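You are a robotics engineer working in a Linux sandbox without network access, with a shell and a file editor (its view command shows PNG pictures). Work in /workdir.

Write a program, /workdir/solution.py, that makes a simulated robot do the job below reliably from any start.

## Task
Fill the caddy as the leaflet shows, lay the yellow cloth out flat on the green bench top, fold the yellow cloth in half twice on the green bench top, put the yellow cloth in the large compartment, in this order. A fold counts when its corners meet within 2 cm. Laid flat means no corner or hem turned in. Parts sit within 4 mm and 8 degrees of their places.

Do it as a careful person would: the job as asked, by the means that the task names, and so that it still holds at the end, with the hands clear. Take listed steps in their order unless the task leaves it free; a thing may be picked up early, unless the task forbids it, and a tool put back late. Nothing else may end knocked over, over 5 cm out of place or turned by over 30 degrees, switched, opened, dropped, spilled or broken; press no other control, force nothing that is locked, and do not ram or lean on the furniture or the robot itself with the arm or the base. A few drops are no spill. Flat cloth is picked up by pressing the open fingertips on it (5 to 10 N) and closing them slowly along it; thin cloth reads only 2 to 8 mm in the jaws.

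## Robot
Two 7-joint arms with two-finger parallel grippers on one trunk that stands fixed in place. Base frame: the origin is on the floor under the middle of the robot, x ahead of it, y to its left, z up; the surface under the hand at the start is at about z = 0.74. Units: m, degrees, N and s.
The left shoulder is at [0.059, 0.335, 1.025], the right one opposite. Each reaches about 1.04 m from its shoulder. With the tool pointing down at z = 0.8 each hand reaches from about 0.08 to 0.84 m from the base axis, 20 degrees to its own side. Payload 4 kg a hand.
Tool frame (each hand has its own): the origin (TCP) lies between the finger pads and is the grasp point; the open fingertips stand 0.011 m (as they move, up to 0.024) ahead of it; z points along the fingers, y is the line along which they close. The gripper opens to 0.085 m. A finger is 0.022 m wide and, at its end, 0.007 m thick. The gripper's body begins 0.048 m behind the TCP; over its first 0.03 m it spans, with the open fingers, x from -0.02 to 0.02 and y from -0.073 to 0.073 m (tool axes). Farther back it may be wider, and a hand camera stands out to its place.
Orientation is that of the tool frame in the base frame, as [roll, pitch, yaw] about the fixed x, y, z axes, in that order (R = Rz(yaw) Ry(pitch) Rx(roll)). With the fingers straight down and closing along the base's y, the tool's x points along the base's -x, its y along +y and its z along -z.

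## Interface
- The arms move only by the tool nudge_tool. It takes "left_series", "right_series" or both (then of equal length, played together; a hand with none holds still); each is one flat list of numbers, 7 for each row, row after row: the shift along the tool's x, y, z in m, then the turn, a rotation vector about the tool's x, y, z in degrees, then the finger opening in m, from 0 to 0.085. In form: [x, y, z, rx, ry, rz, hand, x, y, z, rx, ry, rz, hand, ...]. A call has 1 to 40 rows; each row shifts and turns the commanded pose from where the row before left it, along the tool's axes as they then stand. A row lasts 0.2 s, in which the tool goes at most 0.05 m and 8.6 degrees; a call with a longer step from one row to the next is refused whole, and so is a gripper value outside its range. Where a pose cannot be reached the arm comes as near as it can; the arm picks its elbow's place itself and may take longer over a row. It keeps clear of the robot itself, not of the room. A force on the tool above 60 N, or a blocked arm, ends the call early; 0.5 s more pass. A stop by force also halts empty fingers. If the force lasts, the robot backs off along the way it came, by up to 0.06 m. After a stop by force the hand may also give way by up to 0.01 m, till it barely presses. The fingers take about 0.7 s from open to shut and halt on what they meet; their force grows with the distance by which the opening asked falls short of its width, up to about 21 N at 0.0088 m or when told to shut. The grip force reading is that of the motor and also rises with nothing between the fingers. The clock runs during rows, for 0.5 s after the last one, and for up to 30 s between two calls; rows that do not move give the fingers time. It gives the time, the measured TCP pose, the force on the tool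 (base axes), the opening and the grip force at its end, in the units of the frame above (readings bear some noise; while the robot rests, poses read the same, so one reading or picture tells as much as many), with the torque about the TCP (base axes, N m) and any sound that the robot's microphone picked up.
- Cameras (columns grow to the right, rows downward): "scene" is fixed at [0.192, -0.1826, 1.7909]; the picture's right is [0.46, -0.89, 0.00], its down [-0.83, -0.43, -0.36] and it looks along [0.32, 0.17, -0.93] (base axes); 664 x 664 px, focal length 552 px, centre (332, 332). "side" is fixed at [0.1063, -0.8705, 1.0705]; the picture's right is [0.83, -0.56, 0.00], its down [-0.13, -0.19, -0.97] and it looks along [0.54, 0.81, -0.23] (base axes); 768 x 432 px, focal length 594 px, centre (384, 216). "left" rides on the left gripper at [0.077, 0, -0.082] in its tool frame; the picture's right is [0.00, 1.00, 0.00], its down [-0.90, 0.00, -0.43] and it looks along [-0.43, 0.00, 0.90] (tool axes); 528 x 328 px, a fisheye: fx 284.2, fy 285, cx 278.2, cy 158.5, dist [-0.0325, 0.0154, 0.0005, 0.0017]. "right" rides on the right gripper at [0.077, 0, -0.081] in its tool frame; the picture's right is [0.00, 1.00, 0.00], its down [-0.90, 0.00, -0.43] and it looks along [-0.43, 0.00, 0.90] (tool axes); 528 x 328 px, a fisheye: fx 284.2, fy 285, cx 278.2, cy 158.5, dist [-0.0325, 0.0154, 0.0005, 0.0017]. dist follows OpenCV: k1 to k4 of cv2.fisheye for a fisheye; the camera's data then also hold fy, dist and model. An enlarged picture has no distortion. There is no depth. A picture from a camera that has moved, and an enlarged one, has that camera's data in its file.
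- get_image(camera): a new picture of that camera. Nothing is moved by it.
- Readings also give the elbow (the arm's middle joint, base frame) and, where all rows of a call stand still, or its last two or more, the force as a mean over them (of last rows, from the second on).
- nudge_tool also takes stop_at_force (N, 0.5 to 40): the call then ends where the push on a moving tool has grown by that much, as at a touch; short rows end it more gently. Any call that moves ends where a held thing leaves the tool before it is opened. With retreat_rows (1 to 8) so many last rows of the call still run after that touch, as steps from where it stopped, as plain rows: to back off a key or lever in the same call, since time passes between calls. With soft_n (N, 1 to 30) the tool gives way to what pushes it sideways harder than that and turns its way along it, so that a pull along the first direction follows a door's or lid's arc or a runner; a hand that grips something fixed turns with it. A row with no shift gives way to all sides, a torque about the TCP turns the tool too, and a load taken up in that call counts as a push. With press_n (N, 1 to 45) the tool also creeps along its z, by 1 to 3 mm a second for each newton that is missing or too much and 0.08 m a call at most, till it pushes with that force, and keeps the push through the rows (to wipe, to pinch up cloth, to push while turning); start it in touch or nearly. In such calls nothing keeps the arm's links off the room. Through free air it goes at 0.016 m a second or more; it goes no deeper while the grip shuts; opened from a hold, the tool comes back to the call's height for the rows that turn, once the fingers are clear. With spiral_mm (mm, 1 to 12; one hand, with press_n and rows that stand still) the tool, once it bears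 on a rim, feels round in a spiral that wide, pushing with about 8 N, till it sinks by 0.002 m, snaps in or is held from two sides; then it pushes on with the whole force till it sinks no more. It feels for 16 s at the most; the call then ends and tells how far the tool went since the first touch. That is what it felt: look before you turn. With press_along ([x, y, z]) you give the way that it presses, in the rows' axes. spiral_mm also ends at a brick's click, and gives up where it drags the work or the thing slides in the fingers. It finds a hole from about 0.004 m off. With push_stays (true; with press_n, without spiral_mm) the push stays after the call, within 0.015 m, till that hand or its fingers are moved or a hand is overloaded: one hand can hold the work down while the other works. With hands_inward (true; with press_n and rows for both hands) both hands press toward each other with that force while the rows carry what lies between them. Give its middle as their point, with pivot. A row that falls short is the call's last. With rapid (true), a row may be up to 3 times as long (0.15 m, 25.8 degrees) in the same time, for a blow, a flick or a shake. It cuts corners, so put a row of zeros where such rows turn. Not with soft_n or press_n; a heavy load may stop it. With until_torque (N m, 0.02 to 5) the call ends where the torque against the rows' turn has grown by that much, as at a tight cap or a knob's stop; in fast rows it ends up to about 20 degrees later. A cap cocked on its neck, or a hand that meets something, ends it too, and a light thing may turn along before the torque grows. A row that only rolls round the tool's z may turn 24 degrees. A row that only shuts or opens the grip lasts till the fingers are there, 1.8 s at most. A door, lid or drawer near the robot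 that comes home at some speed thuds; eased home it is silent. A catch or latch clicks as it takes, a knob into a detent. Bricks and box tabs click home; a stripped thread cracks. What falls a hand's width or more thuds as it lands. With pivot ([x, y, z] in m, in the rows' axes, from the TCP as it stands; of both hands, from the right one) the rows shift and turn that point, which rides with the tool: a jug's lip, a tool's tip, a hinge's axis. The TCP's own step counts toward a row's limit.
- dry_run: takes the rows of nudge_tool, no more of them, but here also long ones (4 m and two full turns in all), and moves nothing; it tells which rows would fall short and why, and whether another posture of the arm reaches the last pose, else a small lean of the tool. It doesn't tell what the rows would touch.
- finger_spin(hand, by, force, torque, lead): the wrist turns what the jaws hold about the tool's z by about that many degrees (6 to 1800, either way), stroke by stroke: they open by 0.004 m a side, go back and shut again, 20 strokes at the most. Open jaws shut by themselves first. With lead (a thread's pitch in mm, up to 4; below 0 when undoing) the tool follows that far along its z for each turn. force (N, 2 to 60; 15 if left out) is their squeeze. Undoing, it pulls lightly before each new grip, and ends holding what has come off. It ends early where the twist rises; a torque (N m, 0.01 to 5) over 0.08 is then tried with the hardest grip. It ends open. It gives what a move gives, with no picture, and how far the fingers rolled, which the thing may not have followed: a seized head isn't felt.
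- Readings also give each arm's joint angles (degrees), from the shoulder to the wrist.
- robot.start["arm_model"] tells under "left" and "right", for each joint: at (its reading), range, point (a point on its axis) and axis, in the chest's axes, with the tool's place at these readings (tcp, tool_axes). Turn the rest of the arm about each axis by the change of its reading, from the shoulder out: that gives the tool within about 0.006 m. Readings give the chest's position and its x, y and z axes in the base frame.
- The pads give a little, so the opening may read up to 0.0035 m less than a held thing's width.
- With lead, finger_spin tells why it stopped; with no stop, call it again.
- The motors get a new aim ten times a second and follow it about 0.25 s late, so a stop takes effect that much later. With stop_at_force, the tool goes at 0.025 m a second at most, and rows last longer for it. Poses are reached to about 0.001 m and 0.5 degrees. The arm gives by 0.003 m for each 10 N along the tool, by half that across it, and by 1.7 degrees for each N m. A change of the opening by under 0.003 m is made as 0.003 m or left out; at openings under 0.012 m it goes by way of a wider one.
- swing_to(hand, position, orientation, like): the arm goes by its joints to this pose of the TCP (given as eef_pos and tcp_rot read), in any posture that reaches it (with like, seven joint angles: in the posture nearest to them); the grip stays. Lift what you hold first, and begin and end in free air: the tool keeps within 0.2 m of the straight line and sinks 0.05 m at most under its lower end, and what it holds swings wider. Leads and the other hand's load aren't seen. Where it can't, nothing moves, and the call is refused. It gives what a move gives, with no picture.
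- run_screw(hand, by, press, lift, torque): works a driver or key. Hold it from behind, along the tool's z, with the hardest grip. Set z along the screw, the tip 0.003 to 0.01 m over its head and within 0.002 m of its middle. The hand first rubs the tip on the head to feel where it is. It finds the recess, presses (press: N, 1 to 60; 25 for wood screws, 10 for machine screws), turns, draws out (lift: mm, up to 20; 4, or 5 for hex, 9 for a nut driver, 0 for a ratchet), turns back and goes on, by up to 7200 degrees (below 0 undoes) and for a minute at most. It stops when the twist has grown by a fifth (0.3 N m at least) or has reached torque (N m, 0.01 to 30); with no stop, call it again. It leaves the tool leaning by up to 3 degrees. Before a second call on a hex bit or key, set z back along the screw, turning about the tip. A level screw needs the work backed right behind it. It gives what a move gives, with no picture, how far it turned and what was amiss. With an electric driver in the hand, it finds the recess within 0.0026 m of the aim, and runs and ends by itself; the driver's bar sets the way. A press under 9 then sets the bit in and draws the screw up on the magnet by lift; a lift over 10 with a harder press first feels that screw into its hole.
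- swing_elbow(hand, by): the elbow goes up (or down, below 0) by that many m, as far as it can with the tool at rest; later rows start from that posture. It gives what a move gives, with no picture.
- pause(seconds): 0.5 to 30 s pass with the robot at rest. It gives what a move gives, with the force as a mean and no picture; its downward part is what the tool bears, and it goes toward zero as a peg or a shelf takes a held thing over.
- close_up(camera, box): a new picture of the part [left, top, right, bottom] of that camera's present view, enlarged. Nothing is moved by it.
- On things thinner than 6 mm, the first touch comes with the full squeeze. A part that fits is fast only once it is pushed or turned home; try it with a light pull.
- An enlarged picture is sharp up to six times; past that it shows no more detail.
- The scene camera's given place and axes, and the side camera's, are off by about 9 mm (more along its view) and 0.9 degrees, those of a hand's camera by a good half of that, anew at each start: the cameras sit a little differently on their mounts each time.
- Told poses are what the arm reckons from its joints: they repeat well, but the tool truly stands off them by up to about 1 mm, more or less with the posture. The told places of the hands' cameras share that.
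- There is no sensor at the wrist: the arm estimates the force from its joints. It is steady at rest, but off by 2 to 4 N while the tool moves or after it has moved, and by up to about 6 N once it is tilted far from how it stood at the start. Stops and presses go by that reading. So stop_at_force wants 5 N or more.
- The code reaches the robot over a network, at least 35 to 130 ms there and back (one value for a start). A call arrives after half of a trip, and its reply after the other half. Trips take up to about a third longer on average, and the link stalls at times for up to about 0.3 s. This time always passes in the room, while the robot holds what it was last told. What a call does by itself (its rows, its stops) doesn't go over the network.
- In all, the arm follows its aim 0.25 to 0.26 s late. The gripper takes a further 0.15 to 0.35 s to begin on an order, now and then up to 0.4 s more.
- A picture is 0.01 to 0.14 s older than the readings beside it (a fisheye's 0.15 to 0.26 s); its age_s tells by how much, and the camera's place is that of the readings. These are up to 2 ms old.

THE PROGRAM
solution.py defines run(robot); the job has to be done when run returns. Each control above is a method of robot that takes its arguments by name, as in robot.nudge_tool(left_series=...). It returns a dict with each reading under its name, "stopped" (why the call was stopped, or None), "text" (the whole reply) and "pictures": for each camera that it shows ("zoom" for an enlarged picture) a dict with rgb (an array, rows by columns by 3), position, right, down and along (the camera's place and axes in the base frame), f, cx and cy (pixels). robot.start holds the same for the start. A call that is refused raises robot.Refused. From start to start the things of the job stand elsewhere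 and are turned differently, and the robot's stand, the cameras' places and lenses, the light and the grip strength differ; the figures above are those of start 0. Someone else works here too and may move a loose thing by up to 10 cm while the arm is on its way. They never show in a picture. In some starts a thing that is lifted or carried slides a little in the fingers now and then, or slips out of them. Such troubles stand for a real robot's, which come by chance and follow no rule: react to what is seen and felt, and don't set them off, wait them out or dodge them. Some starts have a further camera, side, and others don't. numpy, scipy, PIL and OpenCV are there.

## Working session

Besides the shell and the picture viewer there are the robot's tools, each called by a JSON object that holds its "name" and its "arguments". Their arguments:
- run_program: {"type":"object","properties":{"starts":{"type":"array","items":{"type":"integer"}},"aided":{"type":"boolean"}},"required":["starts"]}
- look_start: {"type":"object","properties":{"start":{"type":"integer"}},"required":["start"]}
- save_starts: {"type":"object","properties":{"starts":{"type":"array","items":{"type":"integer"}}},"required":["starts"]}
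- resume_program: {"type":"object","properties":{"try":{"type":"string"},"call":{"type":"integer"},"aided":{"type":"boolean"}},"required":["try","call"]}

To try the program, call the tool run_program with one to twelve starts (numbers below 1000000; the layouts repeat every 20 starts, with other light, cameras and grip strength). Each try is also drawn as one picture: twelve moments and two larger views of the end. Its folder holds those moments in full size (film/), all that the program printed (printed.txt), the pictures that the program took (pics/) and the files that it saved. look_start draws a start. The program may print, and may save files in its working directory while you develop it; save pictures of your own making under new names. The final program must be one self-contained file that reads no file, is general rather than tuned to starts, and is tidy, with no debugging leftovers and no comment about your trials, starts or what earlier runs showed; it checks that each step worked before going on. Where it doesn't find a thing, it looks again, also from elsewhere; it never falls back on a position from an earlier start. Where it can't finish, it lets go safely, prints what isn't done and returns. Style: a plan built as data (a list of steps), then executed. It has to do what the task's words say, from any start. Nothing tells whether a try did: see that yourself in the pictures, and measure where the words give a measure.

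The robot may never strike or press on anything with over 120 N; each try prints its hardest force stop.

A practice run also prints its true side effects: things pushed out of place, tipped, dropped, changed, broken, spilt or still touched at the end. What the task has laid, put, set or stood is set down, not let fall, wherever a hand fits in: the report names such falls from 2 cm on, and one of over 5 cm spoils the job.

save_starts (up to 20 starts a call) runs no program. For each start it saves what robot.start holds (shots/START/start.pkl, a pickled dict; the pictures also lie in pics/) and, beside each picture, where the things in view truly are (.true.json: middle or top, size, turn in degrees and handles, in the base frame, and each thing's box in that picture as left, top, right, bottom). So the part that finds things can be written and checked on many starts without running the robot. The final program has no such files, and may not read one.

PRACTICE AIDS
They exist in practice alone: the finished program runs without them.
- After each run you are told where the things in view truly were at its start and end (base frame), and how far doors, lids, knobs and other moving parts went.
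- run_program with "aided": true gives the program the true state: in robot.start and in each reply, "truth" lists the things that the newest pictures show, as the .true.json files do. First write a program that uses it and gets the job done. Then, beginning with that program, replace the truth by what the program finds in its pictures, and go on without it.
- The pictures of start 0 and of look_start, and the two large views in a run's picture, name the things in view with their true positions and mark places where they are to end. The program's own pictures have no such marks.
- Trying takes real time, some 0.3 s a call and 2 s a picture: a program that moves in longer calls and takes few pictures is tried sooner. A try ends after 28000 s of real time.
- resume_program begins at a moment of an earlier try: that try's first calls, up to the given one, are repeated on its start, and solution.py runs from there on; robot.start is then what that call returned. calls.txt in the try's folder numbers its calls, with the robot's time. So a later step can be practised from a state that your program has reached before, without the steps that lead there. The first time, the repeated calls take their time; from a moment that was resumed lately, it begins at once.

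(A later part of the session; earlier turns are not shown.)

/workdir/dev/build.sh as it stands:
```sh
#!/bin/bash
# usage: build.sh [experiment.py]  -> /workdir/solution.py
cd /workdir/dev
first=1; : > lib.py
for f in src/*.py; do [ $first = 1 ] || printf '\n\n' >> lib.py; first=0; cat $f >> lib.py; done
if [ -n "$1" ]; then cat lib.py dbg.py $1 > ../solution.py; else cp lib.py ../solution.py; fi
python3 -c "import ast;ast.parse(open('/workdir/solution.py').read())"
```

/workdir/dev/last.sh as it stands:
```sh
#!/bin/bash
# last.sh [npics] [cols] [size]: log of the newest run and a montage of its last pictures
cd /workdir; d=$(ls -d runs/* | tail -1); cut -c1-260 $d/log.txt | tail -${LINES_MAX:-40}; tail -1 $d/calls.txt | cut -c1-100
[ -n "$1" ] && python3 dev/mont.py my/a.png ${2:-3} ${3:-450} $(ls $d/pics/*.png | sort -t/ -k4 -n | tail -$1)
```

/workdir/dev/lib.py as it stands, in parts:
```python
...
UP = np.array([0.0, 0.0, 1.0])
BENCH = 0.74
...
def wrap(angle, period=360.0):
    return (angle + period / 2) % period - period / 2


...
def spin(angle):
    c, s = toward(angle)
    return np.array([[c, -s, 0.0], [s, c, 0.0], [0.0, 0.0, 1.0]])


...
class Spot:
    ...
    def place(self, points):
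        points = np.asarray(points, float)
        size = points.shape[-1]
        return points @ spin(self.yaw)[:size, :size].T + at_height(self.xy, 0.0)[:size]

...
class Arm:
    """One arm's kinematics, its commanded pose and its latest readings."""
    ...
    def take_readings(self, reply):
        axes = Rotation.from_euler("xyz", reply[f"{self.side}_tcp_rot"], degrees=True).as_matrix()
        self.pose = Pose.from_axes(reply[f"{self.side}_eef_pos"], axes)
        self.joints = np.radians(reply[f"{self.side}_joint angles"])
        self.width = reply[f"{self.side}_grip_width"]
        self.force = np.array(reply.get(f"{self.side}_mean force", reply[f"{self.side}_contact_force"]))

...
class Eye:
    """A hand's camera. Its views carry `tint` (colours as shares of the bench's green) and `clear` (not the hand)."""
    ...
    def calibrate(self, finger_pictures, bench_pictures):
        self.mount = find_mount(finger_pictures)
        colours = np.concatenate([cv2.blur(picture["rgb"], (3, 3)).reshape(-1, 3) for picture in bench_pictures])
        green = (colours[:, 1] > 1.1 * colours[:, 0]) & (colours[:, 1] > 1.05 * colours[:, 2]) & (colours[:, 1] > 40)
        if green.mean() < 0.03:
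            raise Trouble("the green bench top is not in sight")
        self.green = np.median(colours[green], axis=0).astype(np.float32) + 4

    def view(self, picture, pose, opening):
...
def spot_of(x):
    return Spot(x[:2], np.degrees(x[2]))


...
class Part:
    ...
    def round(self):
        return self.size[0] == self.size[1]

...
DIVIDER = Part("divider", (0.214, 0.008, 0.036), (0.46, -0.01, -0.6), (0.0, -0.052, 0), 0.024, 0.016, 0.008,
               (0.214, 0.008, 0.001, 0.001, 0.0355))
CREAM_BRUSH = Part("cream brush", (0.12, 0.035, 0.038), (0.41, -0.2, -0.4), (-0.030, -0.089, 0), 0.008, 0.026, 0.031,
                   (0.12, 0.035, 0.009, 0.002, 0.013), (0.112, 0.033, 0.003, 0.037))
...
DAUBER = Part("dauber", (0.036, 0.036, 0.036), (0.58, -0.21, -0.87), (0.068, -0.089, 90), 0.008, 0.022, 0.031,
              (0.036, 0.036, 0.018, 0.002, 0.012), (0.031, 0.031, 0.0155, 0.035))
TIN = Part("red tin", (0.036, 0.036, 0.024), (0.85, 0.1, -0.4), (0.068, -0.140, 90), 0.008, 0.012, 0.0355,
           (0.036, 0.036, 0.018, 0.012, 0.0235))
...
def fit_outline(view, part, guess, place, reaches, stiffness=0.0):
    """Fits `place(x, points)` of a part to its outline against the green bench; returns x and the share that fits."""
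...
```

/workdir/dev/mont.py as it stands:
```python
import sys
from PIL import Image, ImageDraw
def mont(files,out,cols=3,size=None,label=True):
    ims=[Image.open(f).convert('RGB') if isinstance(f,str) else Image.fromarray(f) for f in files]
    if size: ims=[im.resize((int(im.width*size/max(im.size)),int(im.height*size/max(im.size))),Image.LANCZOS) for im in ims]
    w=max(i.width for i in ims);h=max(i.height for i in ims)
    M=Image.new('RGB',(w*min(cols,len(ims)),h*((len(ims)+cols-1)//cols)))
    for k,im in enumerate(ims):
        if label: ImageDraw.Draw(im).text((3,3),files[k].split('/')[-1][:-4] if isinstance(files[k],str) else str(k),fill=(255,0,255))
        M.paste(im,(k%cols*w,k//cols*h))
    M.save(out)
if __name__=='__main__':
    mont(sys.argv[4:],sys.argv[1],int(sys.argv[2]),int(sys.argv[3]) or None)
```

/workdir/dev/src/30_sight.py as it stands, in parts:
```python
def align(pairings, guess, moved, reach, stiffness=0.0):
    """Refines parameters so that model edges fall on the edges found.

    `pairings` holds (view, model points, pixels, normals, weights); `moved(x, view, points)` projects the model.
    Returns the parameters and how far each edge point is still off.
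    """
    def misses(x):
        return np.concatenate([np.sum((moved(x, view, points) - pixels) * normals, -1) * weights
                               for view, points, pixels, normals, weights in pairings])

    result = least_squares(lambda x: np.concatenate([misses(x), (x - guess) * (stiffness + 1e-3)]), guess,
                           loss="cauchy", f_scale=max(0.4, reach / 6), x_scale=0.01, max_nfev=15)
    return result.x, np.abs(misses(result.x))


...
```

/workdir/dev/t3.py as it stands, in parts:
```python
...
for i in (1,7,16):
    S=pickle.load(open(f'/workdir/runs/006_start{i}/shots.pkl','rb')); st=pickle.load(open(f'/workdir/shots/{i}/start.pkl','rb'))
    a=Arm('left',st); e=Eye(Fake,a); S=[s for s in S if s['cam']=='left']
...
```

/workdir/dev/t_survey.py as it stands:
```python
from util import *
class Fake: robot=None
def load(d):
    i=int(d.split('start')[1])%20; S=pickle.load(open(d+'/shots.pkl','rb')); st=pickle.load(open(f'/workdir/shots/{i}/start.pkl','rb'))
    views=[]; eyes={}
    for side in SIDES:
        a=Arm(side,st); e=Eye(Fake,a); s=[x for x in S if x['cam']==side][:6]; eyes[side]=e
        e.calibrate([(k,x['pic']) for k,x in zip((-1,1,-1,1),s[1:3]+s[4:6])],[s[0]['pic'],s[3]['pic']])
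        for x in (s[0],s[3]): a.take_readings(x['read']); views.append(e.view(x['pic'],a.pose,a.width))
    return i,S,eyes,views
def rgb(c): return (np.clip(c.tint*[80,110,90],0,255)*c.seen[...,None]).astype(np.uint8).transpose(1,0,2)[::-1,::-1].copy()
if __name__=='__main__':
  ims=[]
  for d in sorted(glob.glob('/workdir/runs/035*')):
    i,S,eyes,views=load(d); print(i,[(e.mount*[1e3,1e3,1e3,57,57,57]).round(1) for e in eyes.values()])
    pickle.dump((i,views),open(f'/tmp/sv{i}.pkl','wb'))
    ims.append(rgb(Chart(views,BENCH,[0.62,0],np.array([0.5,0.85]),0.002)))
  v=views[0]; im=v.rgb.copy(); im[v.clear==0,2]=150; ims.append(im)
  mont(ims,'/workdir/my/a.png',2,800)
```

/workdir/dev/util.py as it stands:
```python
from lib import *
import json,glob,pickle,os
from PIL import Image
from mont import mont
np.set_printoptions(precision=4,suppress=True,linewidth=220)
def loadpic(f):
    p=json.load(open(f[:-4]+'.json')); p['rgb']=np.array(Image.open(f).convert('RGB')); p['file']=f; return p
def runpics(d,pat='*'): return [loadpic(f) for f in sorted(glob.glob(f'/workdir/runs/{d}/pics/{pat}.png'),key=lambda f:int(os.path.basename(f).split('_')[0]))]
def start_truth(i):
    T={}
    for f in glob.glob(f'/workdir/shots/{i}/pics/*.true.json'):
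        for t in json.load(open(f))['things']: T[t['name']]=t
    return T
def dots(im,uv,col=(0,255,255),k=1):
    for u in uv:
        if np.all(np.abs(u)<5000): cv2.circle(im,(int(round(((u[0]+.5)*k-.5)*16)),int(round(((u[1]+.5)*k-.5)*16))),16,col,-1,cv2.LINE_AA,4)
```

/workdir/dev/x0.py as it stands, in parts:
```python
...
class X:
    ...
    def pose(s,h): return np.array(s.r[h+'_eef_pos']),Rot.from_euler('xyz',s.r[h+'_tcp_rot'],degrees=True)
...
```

View /workdir/my/a.png

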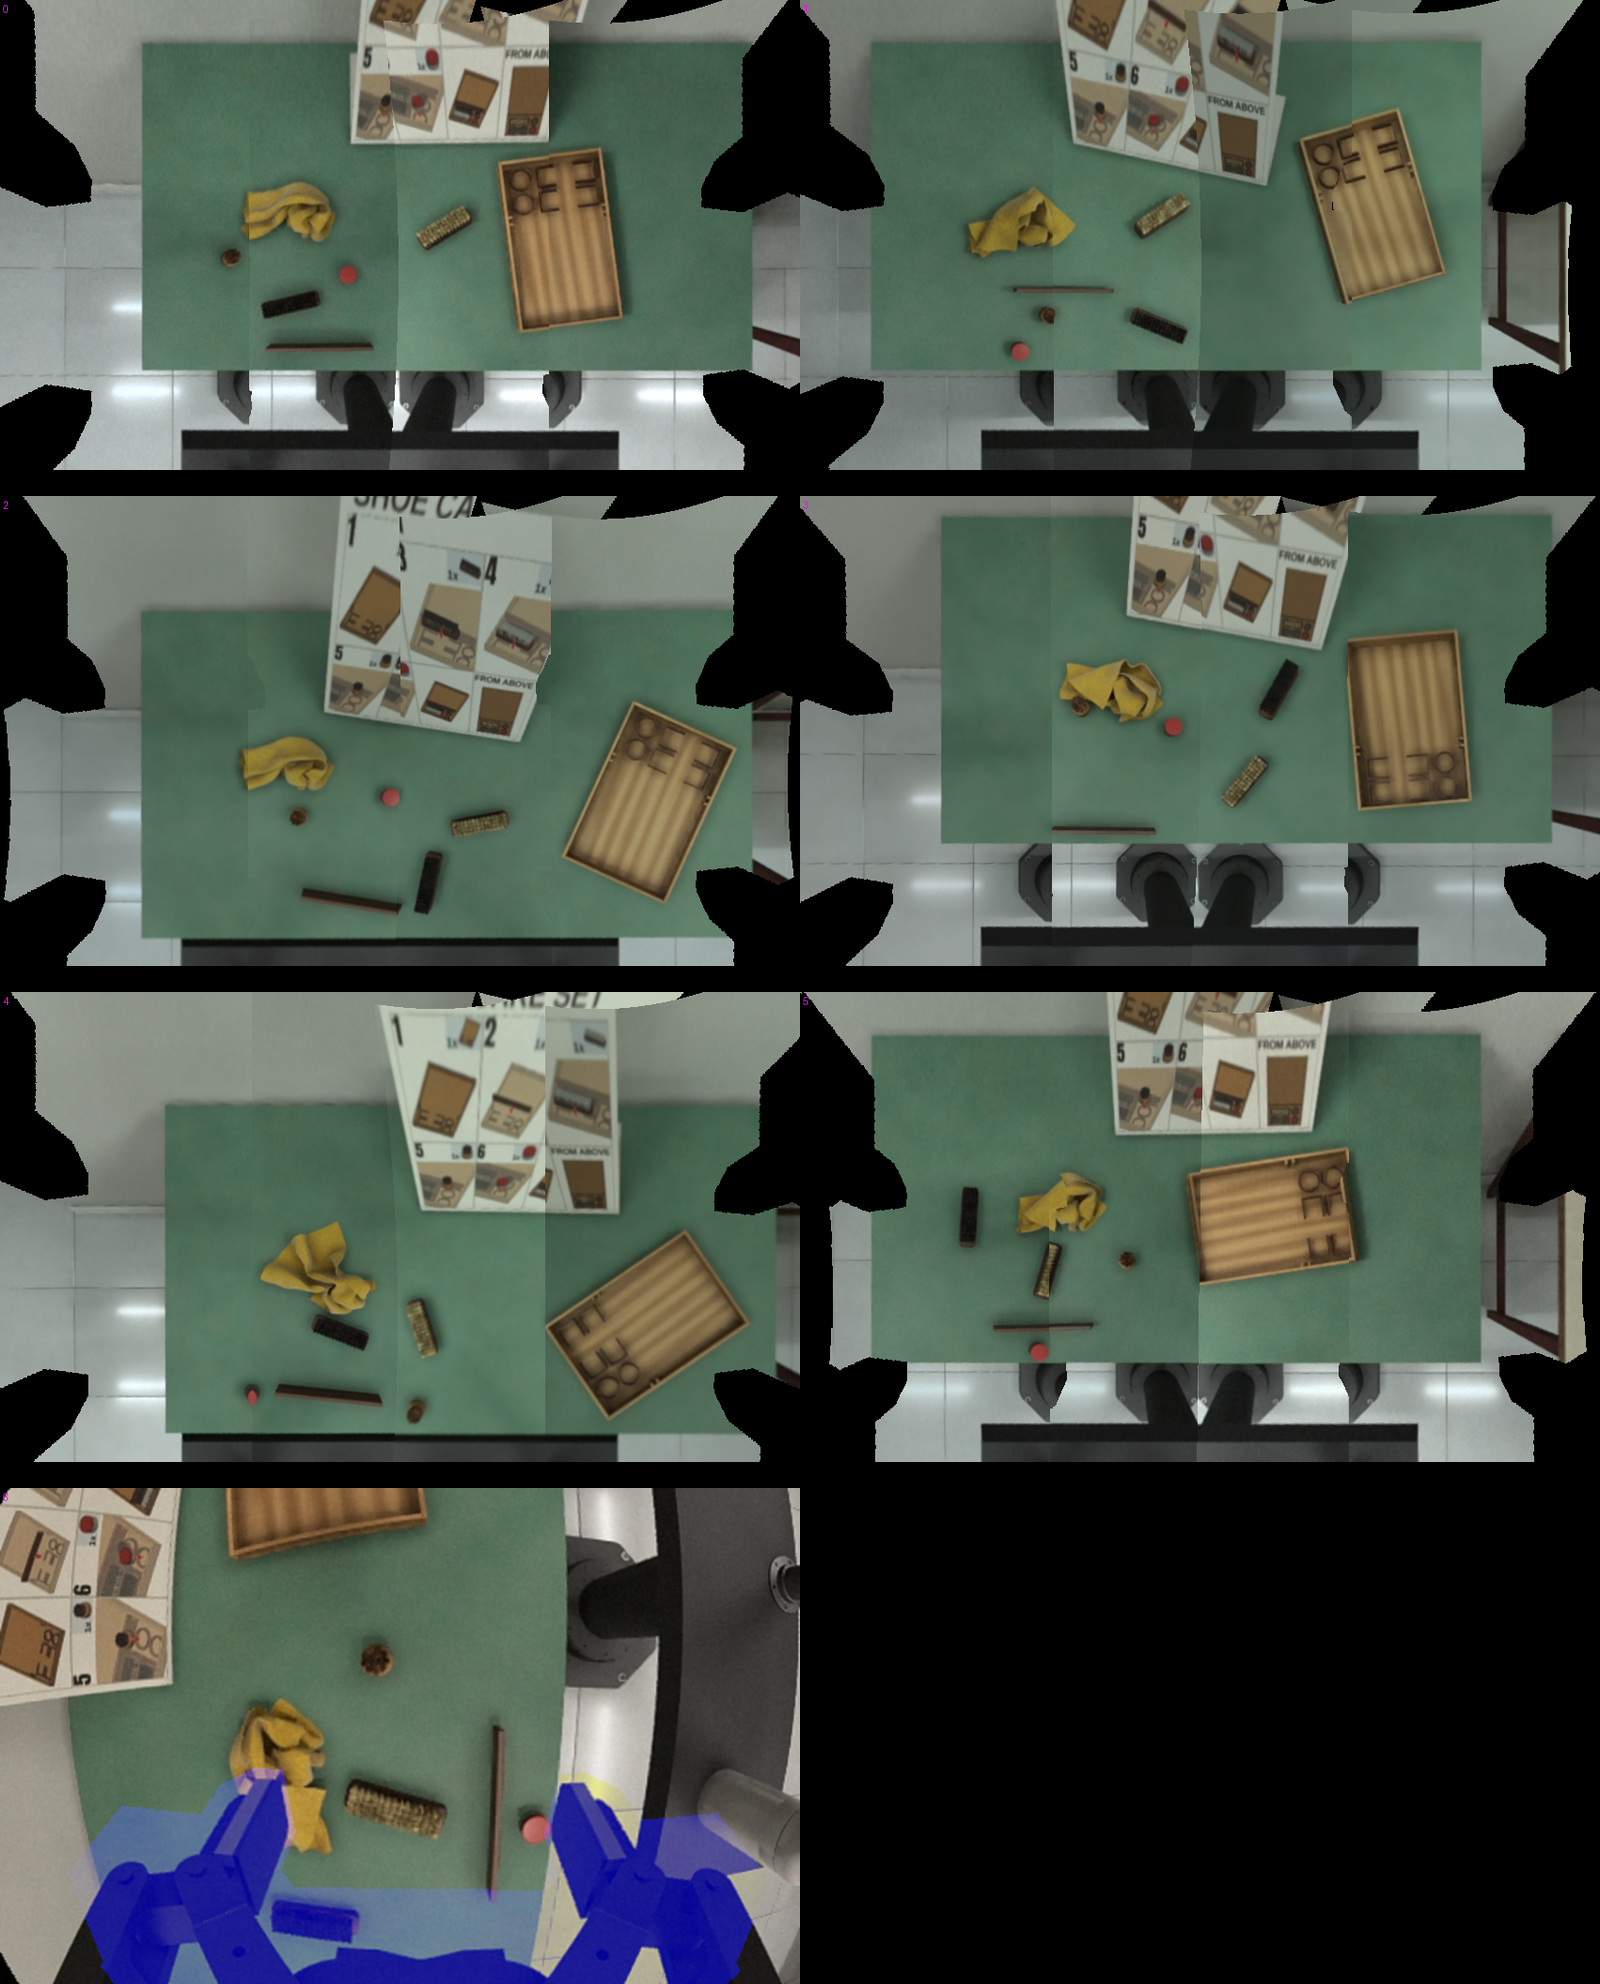

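```bash
cd /workdir/dev; echo "if os.path.exists('/workdir/my/a.png'): os.remove('/workdir/my/a.png')" >> util.py; sed -i 's|^cd /workdir; d=|cd /workdir; rm -f my/a.png; d=|' last.sh; sed -i 's/(x - guess) \* (stiffness + 1e-3)/(x - guess) * np.maximum(stiffness, 1e-3)/' src/30_sight.py; ./build.sh; python3 t3.py
```

```text
1 over cream shoe brush 0.74 [-1.   1.3] 0.7 0.65
1 held cream shoe brush 0.78 [-0.9 -1.4] 0.4 0.52
1 held cream shoe brush 0.78 [-0.6 -0.2] -1.5 0.58
1 over black shoe brush 0.74 [0.7 0. ] -1.7 0.61
1 held black shoe brush 0.78 [-0.1  1.1] 0.6 0.42
1 over round dauber 0.74 [-1.3  0.8] 3.8 0.86
1 held round dauber 0.78 [-1.1  0.5] 5.3 0.82
1 held round dauber 0.78 [-1.3  0.5] 20.5 0.84
1 over red wax tin 0.74 [-0.9  0.2] -2.0 0.75
1 held red wax tin 0.78 [1.1 0.1] 25.1 0.5
7 over divider 0.74 [0.3 0.2] 0.4 0.94
7 held divider 0.78 [0.  0.4] -0.0 1.0
7 over cream shoe brush 0.74 [-0.4  0.2] -1.4 0.68
7 held cream shoe brush 0.78 [-0.8  0.1] -0.1 0.54
7 held cream shoe brush 0.779 [-0.  -0.2] -0.4 0.42
7 over black shoe brush 0.74 [0.  0.2] -1.1 0.57
7 held black shoe brush 0.78 [-0.2  1.2] 0.6 0.52
7 over round dauber 0.74 [-0.5 -0.2] -2.8 0.89
7 held round dauber 0.78 [-0.1  1. ] -28.9 0.79
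7 held round dauber 0.78 [-0.1  0.8] 19.3 0.91
16 over cream shoe brush 0.74 [-0.3 -0.8] 2.7 0.65
16 held cream shoe brush 0.78 [-1.   1.4] -0.3 0.45
16 held cream shoe brush 0.78 [-0.7  1.4] 0.3 0.35
16 over black shoe brush 0.74 [0.1 0.3] 2.4 0.53
16 held black shoe brush 0.78 [-0.7 -0.9] 0.6 0.5
16 over round dauber 0.74 [0.2 1. ] -1.8 0.85
16 held round dauber 0.78 [-0.9  0.6] 23.5 0.67
16 held round dauber 0.78 [-0.9  0.7] -0.2 0.81
16 over red wax tin 0.74 [-0.9  0.8] -7.9 0.78
16 held red wax tin 0.78 [1.3 0.8] 22.0 0.51
```

View /workdir/my/a.png

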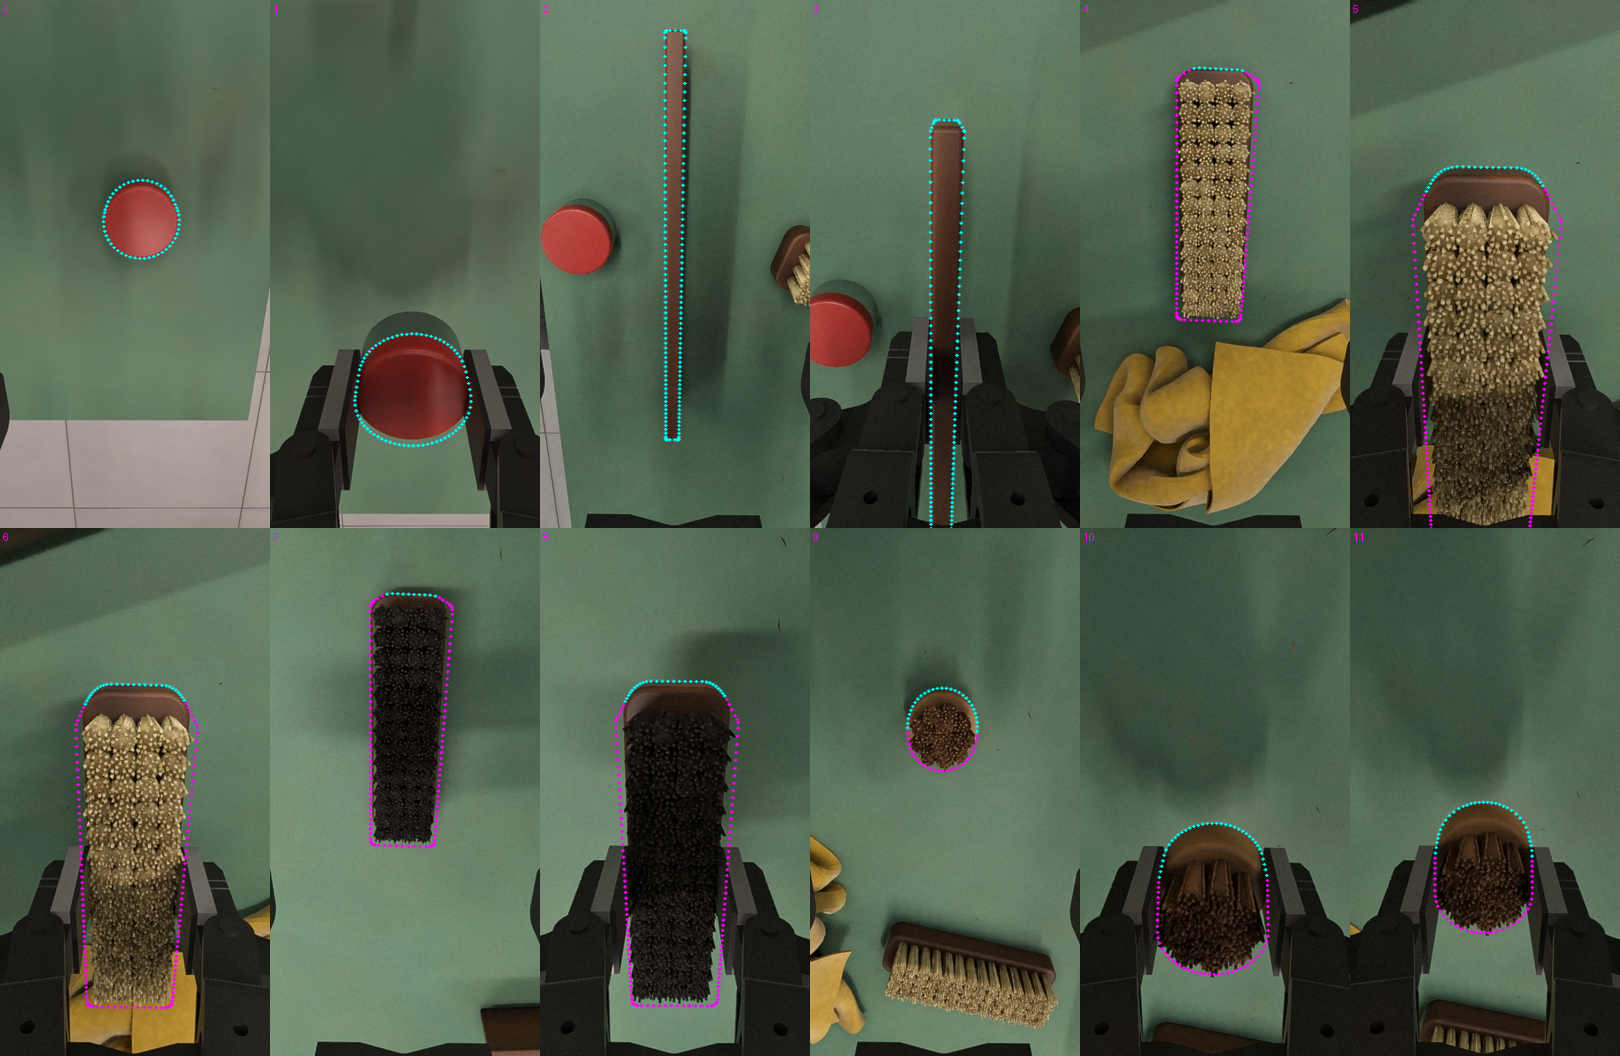

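```bash
cd /workdir/dev; cat > t4.py <<'EOF'
from util import *
from t_survey import Fake
NM={'divider':DIVIDER,'cream shoe brush':CREAM_BRUSH,'black shoe brush':CREAM_BRUSH,'round dauber':DAUBER,'red wax tin':TIN}
D={}
for i in (1,7,16):
    S=pickle.load(open(f'/workdir/runs/006_start{i}/shots.pkl','rb')); st=pickle.load(open(f'/workdir/shots/{i}/start.pkl','rb'))
    a=Arm('left',st); e=Eye(Fake,a); S=[s for s in S if s['cam']=='left']
    e.calibrate([(-1,S[0]['pic']),(1,S[1]['pic'])],[s['pic'] for s in S[-6:]])
    for s in S:
        k,n=s['tag'][:4],s['tag'][5:]
        if n not in NM: continue
        p=NM[n]; a.take_readings(s['read']); v=e.view(s['pic'],a.pose,a.width); t=[t for t in s['truth'] if t['name']==n][0]
        D.setdefault(p,[]).append((v,BENCH if k=='over' else t['centre'][2]-p.size[2]/2,np.array(t['centre'][:2]),t['yaw'],a.pose.heading))
def ev(p,d):
    o=[]
    for v,z,c,yaw,h in d:
        x,sh=fit_outline(v,p,[*(c+[.001,-.001]),np.radians(yaw)],lambda x,P: spot_of(x).place(P)+z*UP,(8,4,3),(0,0,1.))
        o.append([*((x[:2]-c)@spin(h)[:2,:2]*1000),0 if p.round else wrap(np.degrees(x[2])-yaw),sh])
    o=np.array(o); return o.mean(0).round(2),o.std(0).round(2)
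for w in (.028,.030,.031):
  for l in (.110,.113): print('brush',w,l,*ev(replace(CREAM_BRUSH,body=(.12,.035,.008,.004,.012),bristles=(l,w,.002,.036)),D[CREAM_BRUSH]))
for z in (.002,.004): print('dau',z,*ev(replace(DAUBER,body=(.036,.036,.018,z,.012)),D[DAUBER]))
for d in (.035,.036):
 for a,b in ((.014,.022),(.016,.022),(.016,.023),(.018,.023)): print('tin',d,a,b,*ev(replace(TIN,body=(d,d,d/2,a,b)),D[TIN]))
EOF
python3 t4.py
```

```text
brush 0.028 0.11 [-0.37  0.24  0.02  0.86] [0.48 0.62 0.4  0.13]
brush 0.028 0.113 [-0.61  0.18 -0.04  0.81] [0.68 0.63 0.37 0.11]
brush 0.03 0.11 [-0.39  0.22 -0.15  0.86] [0.49 0.57 0.35 0.13]
brush 0.03 0.113 [-0.4   0.24 -0.19  0.78] [0.49 0.54 0.4  0.09]
brush 0.031 0.11 [-0.42  0.19 -0.24  0.76] [0.51 0.49 0.39 0.18]
brush 0.031 0.113 [-0.44  0.1  -0.22  0.69] [0.51 0.51 0.43 0.14]
dau 0.002 [-0.66  0.63  0.    0.84] [0.53 0.36 0.   0.07]
dau 0.004 [-1.37  0.6   0.    0.9 ] [0.71 0.36 0.   0.04]
tin 0.035 0.014 0.022 [-0.49  0.49  0.    0.69] [0.2 0.5 0.  0.2]
tin 0.035 0.016 0.022 [-1.24  0.54  0.    0.58] [0.45 0.48 0.   0.08]
tin 0.035 0.016 0.023 [-1.22  0.51  0.    0.74] [0.42 0.44 0.   0.22]
tin 0.035 0.018 0.023 [-1.34  0.47  0.    0.65] [0.61 0.36 0.   0.17]
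tin 0.036 0.014 0.022 [-0.16  0.49  0.    1.  ] [0.24 0.34 0.   0.  ]
tin 0.036 0.016 0.022 [-0.72  0.44  0.    0.79] [0.34 0.34 0.   0.21]
tin 0.036 0.016 0.023 [-0.85  0.46  0.    1.  ] [0.26 0.35 0.   0.  ]
tin 0.036 0.018 0.023 [-1.42  0.41  0.    0.79] [0.71 0.35 0.   0.21]
```

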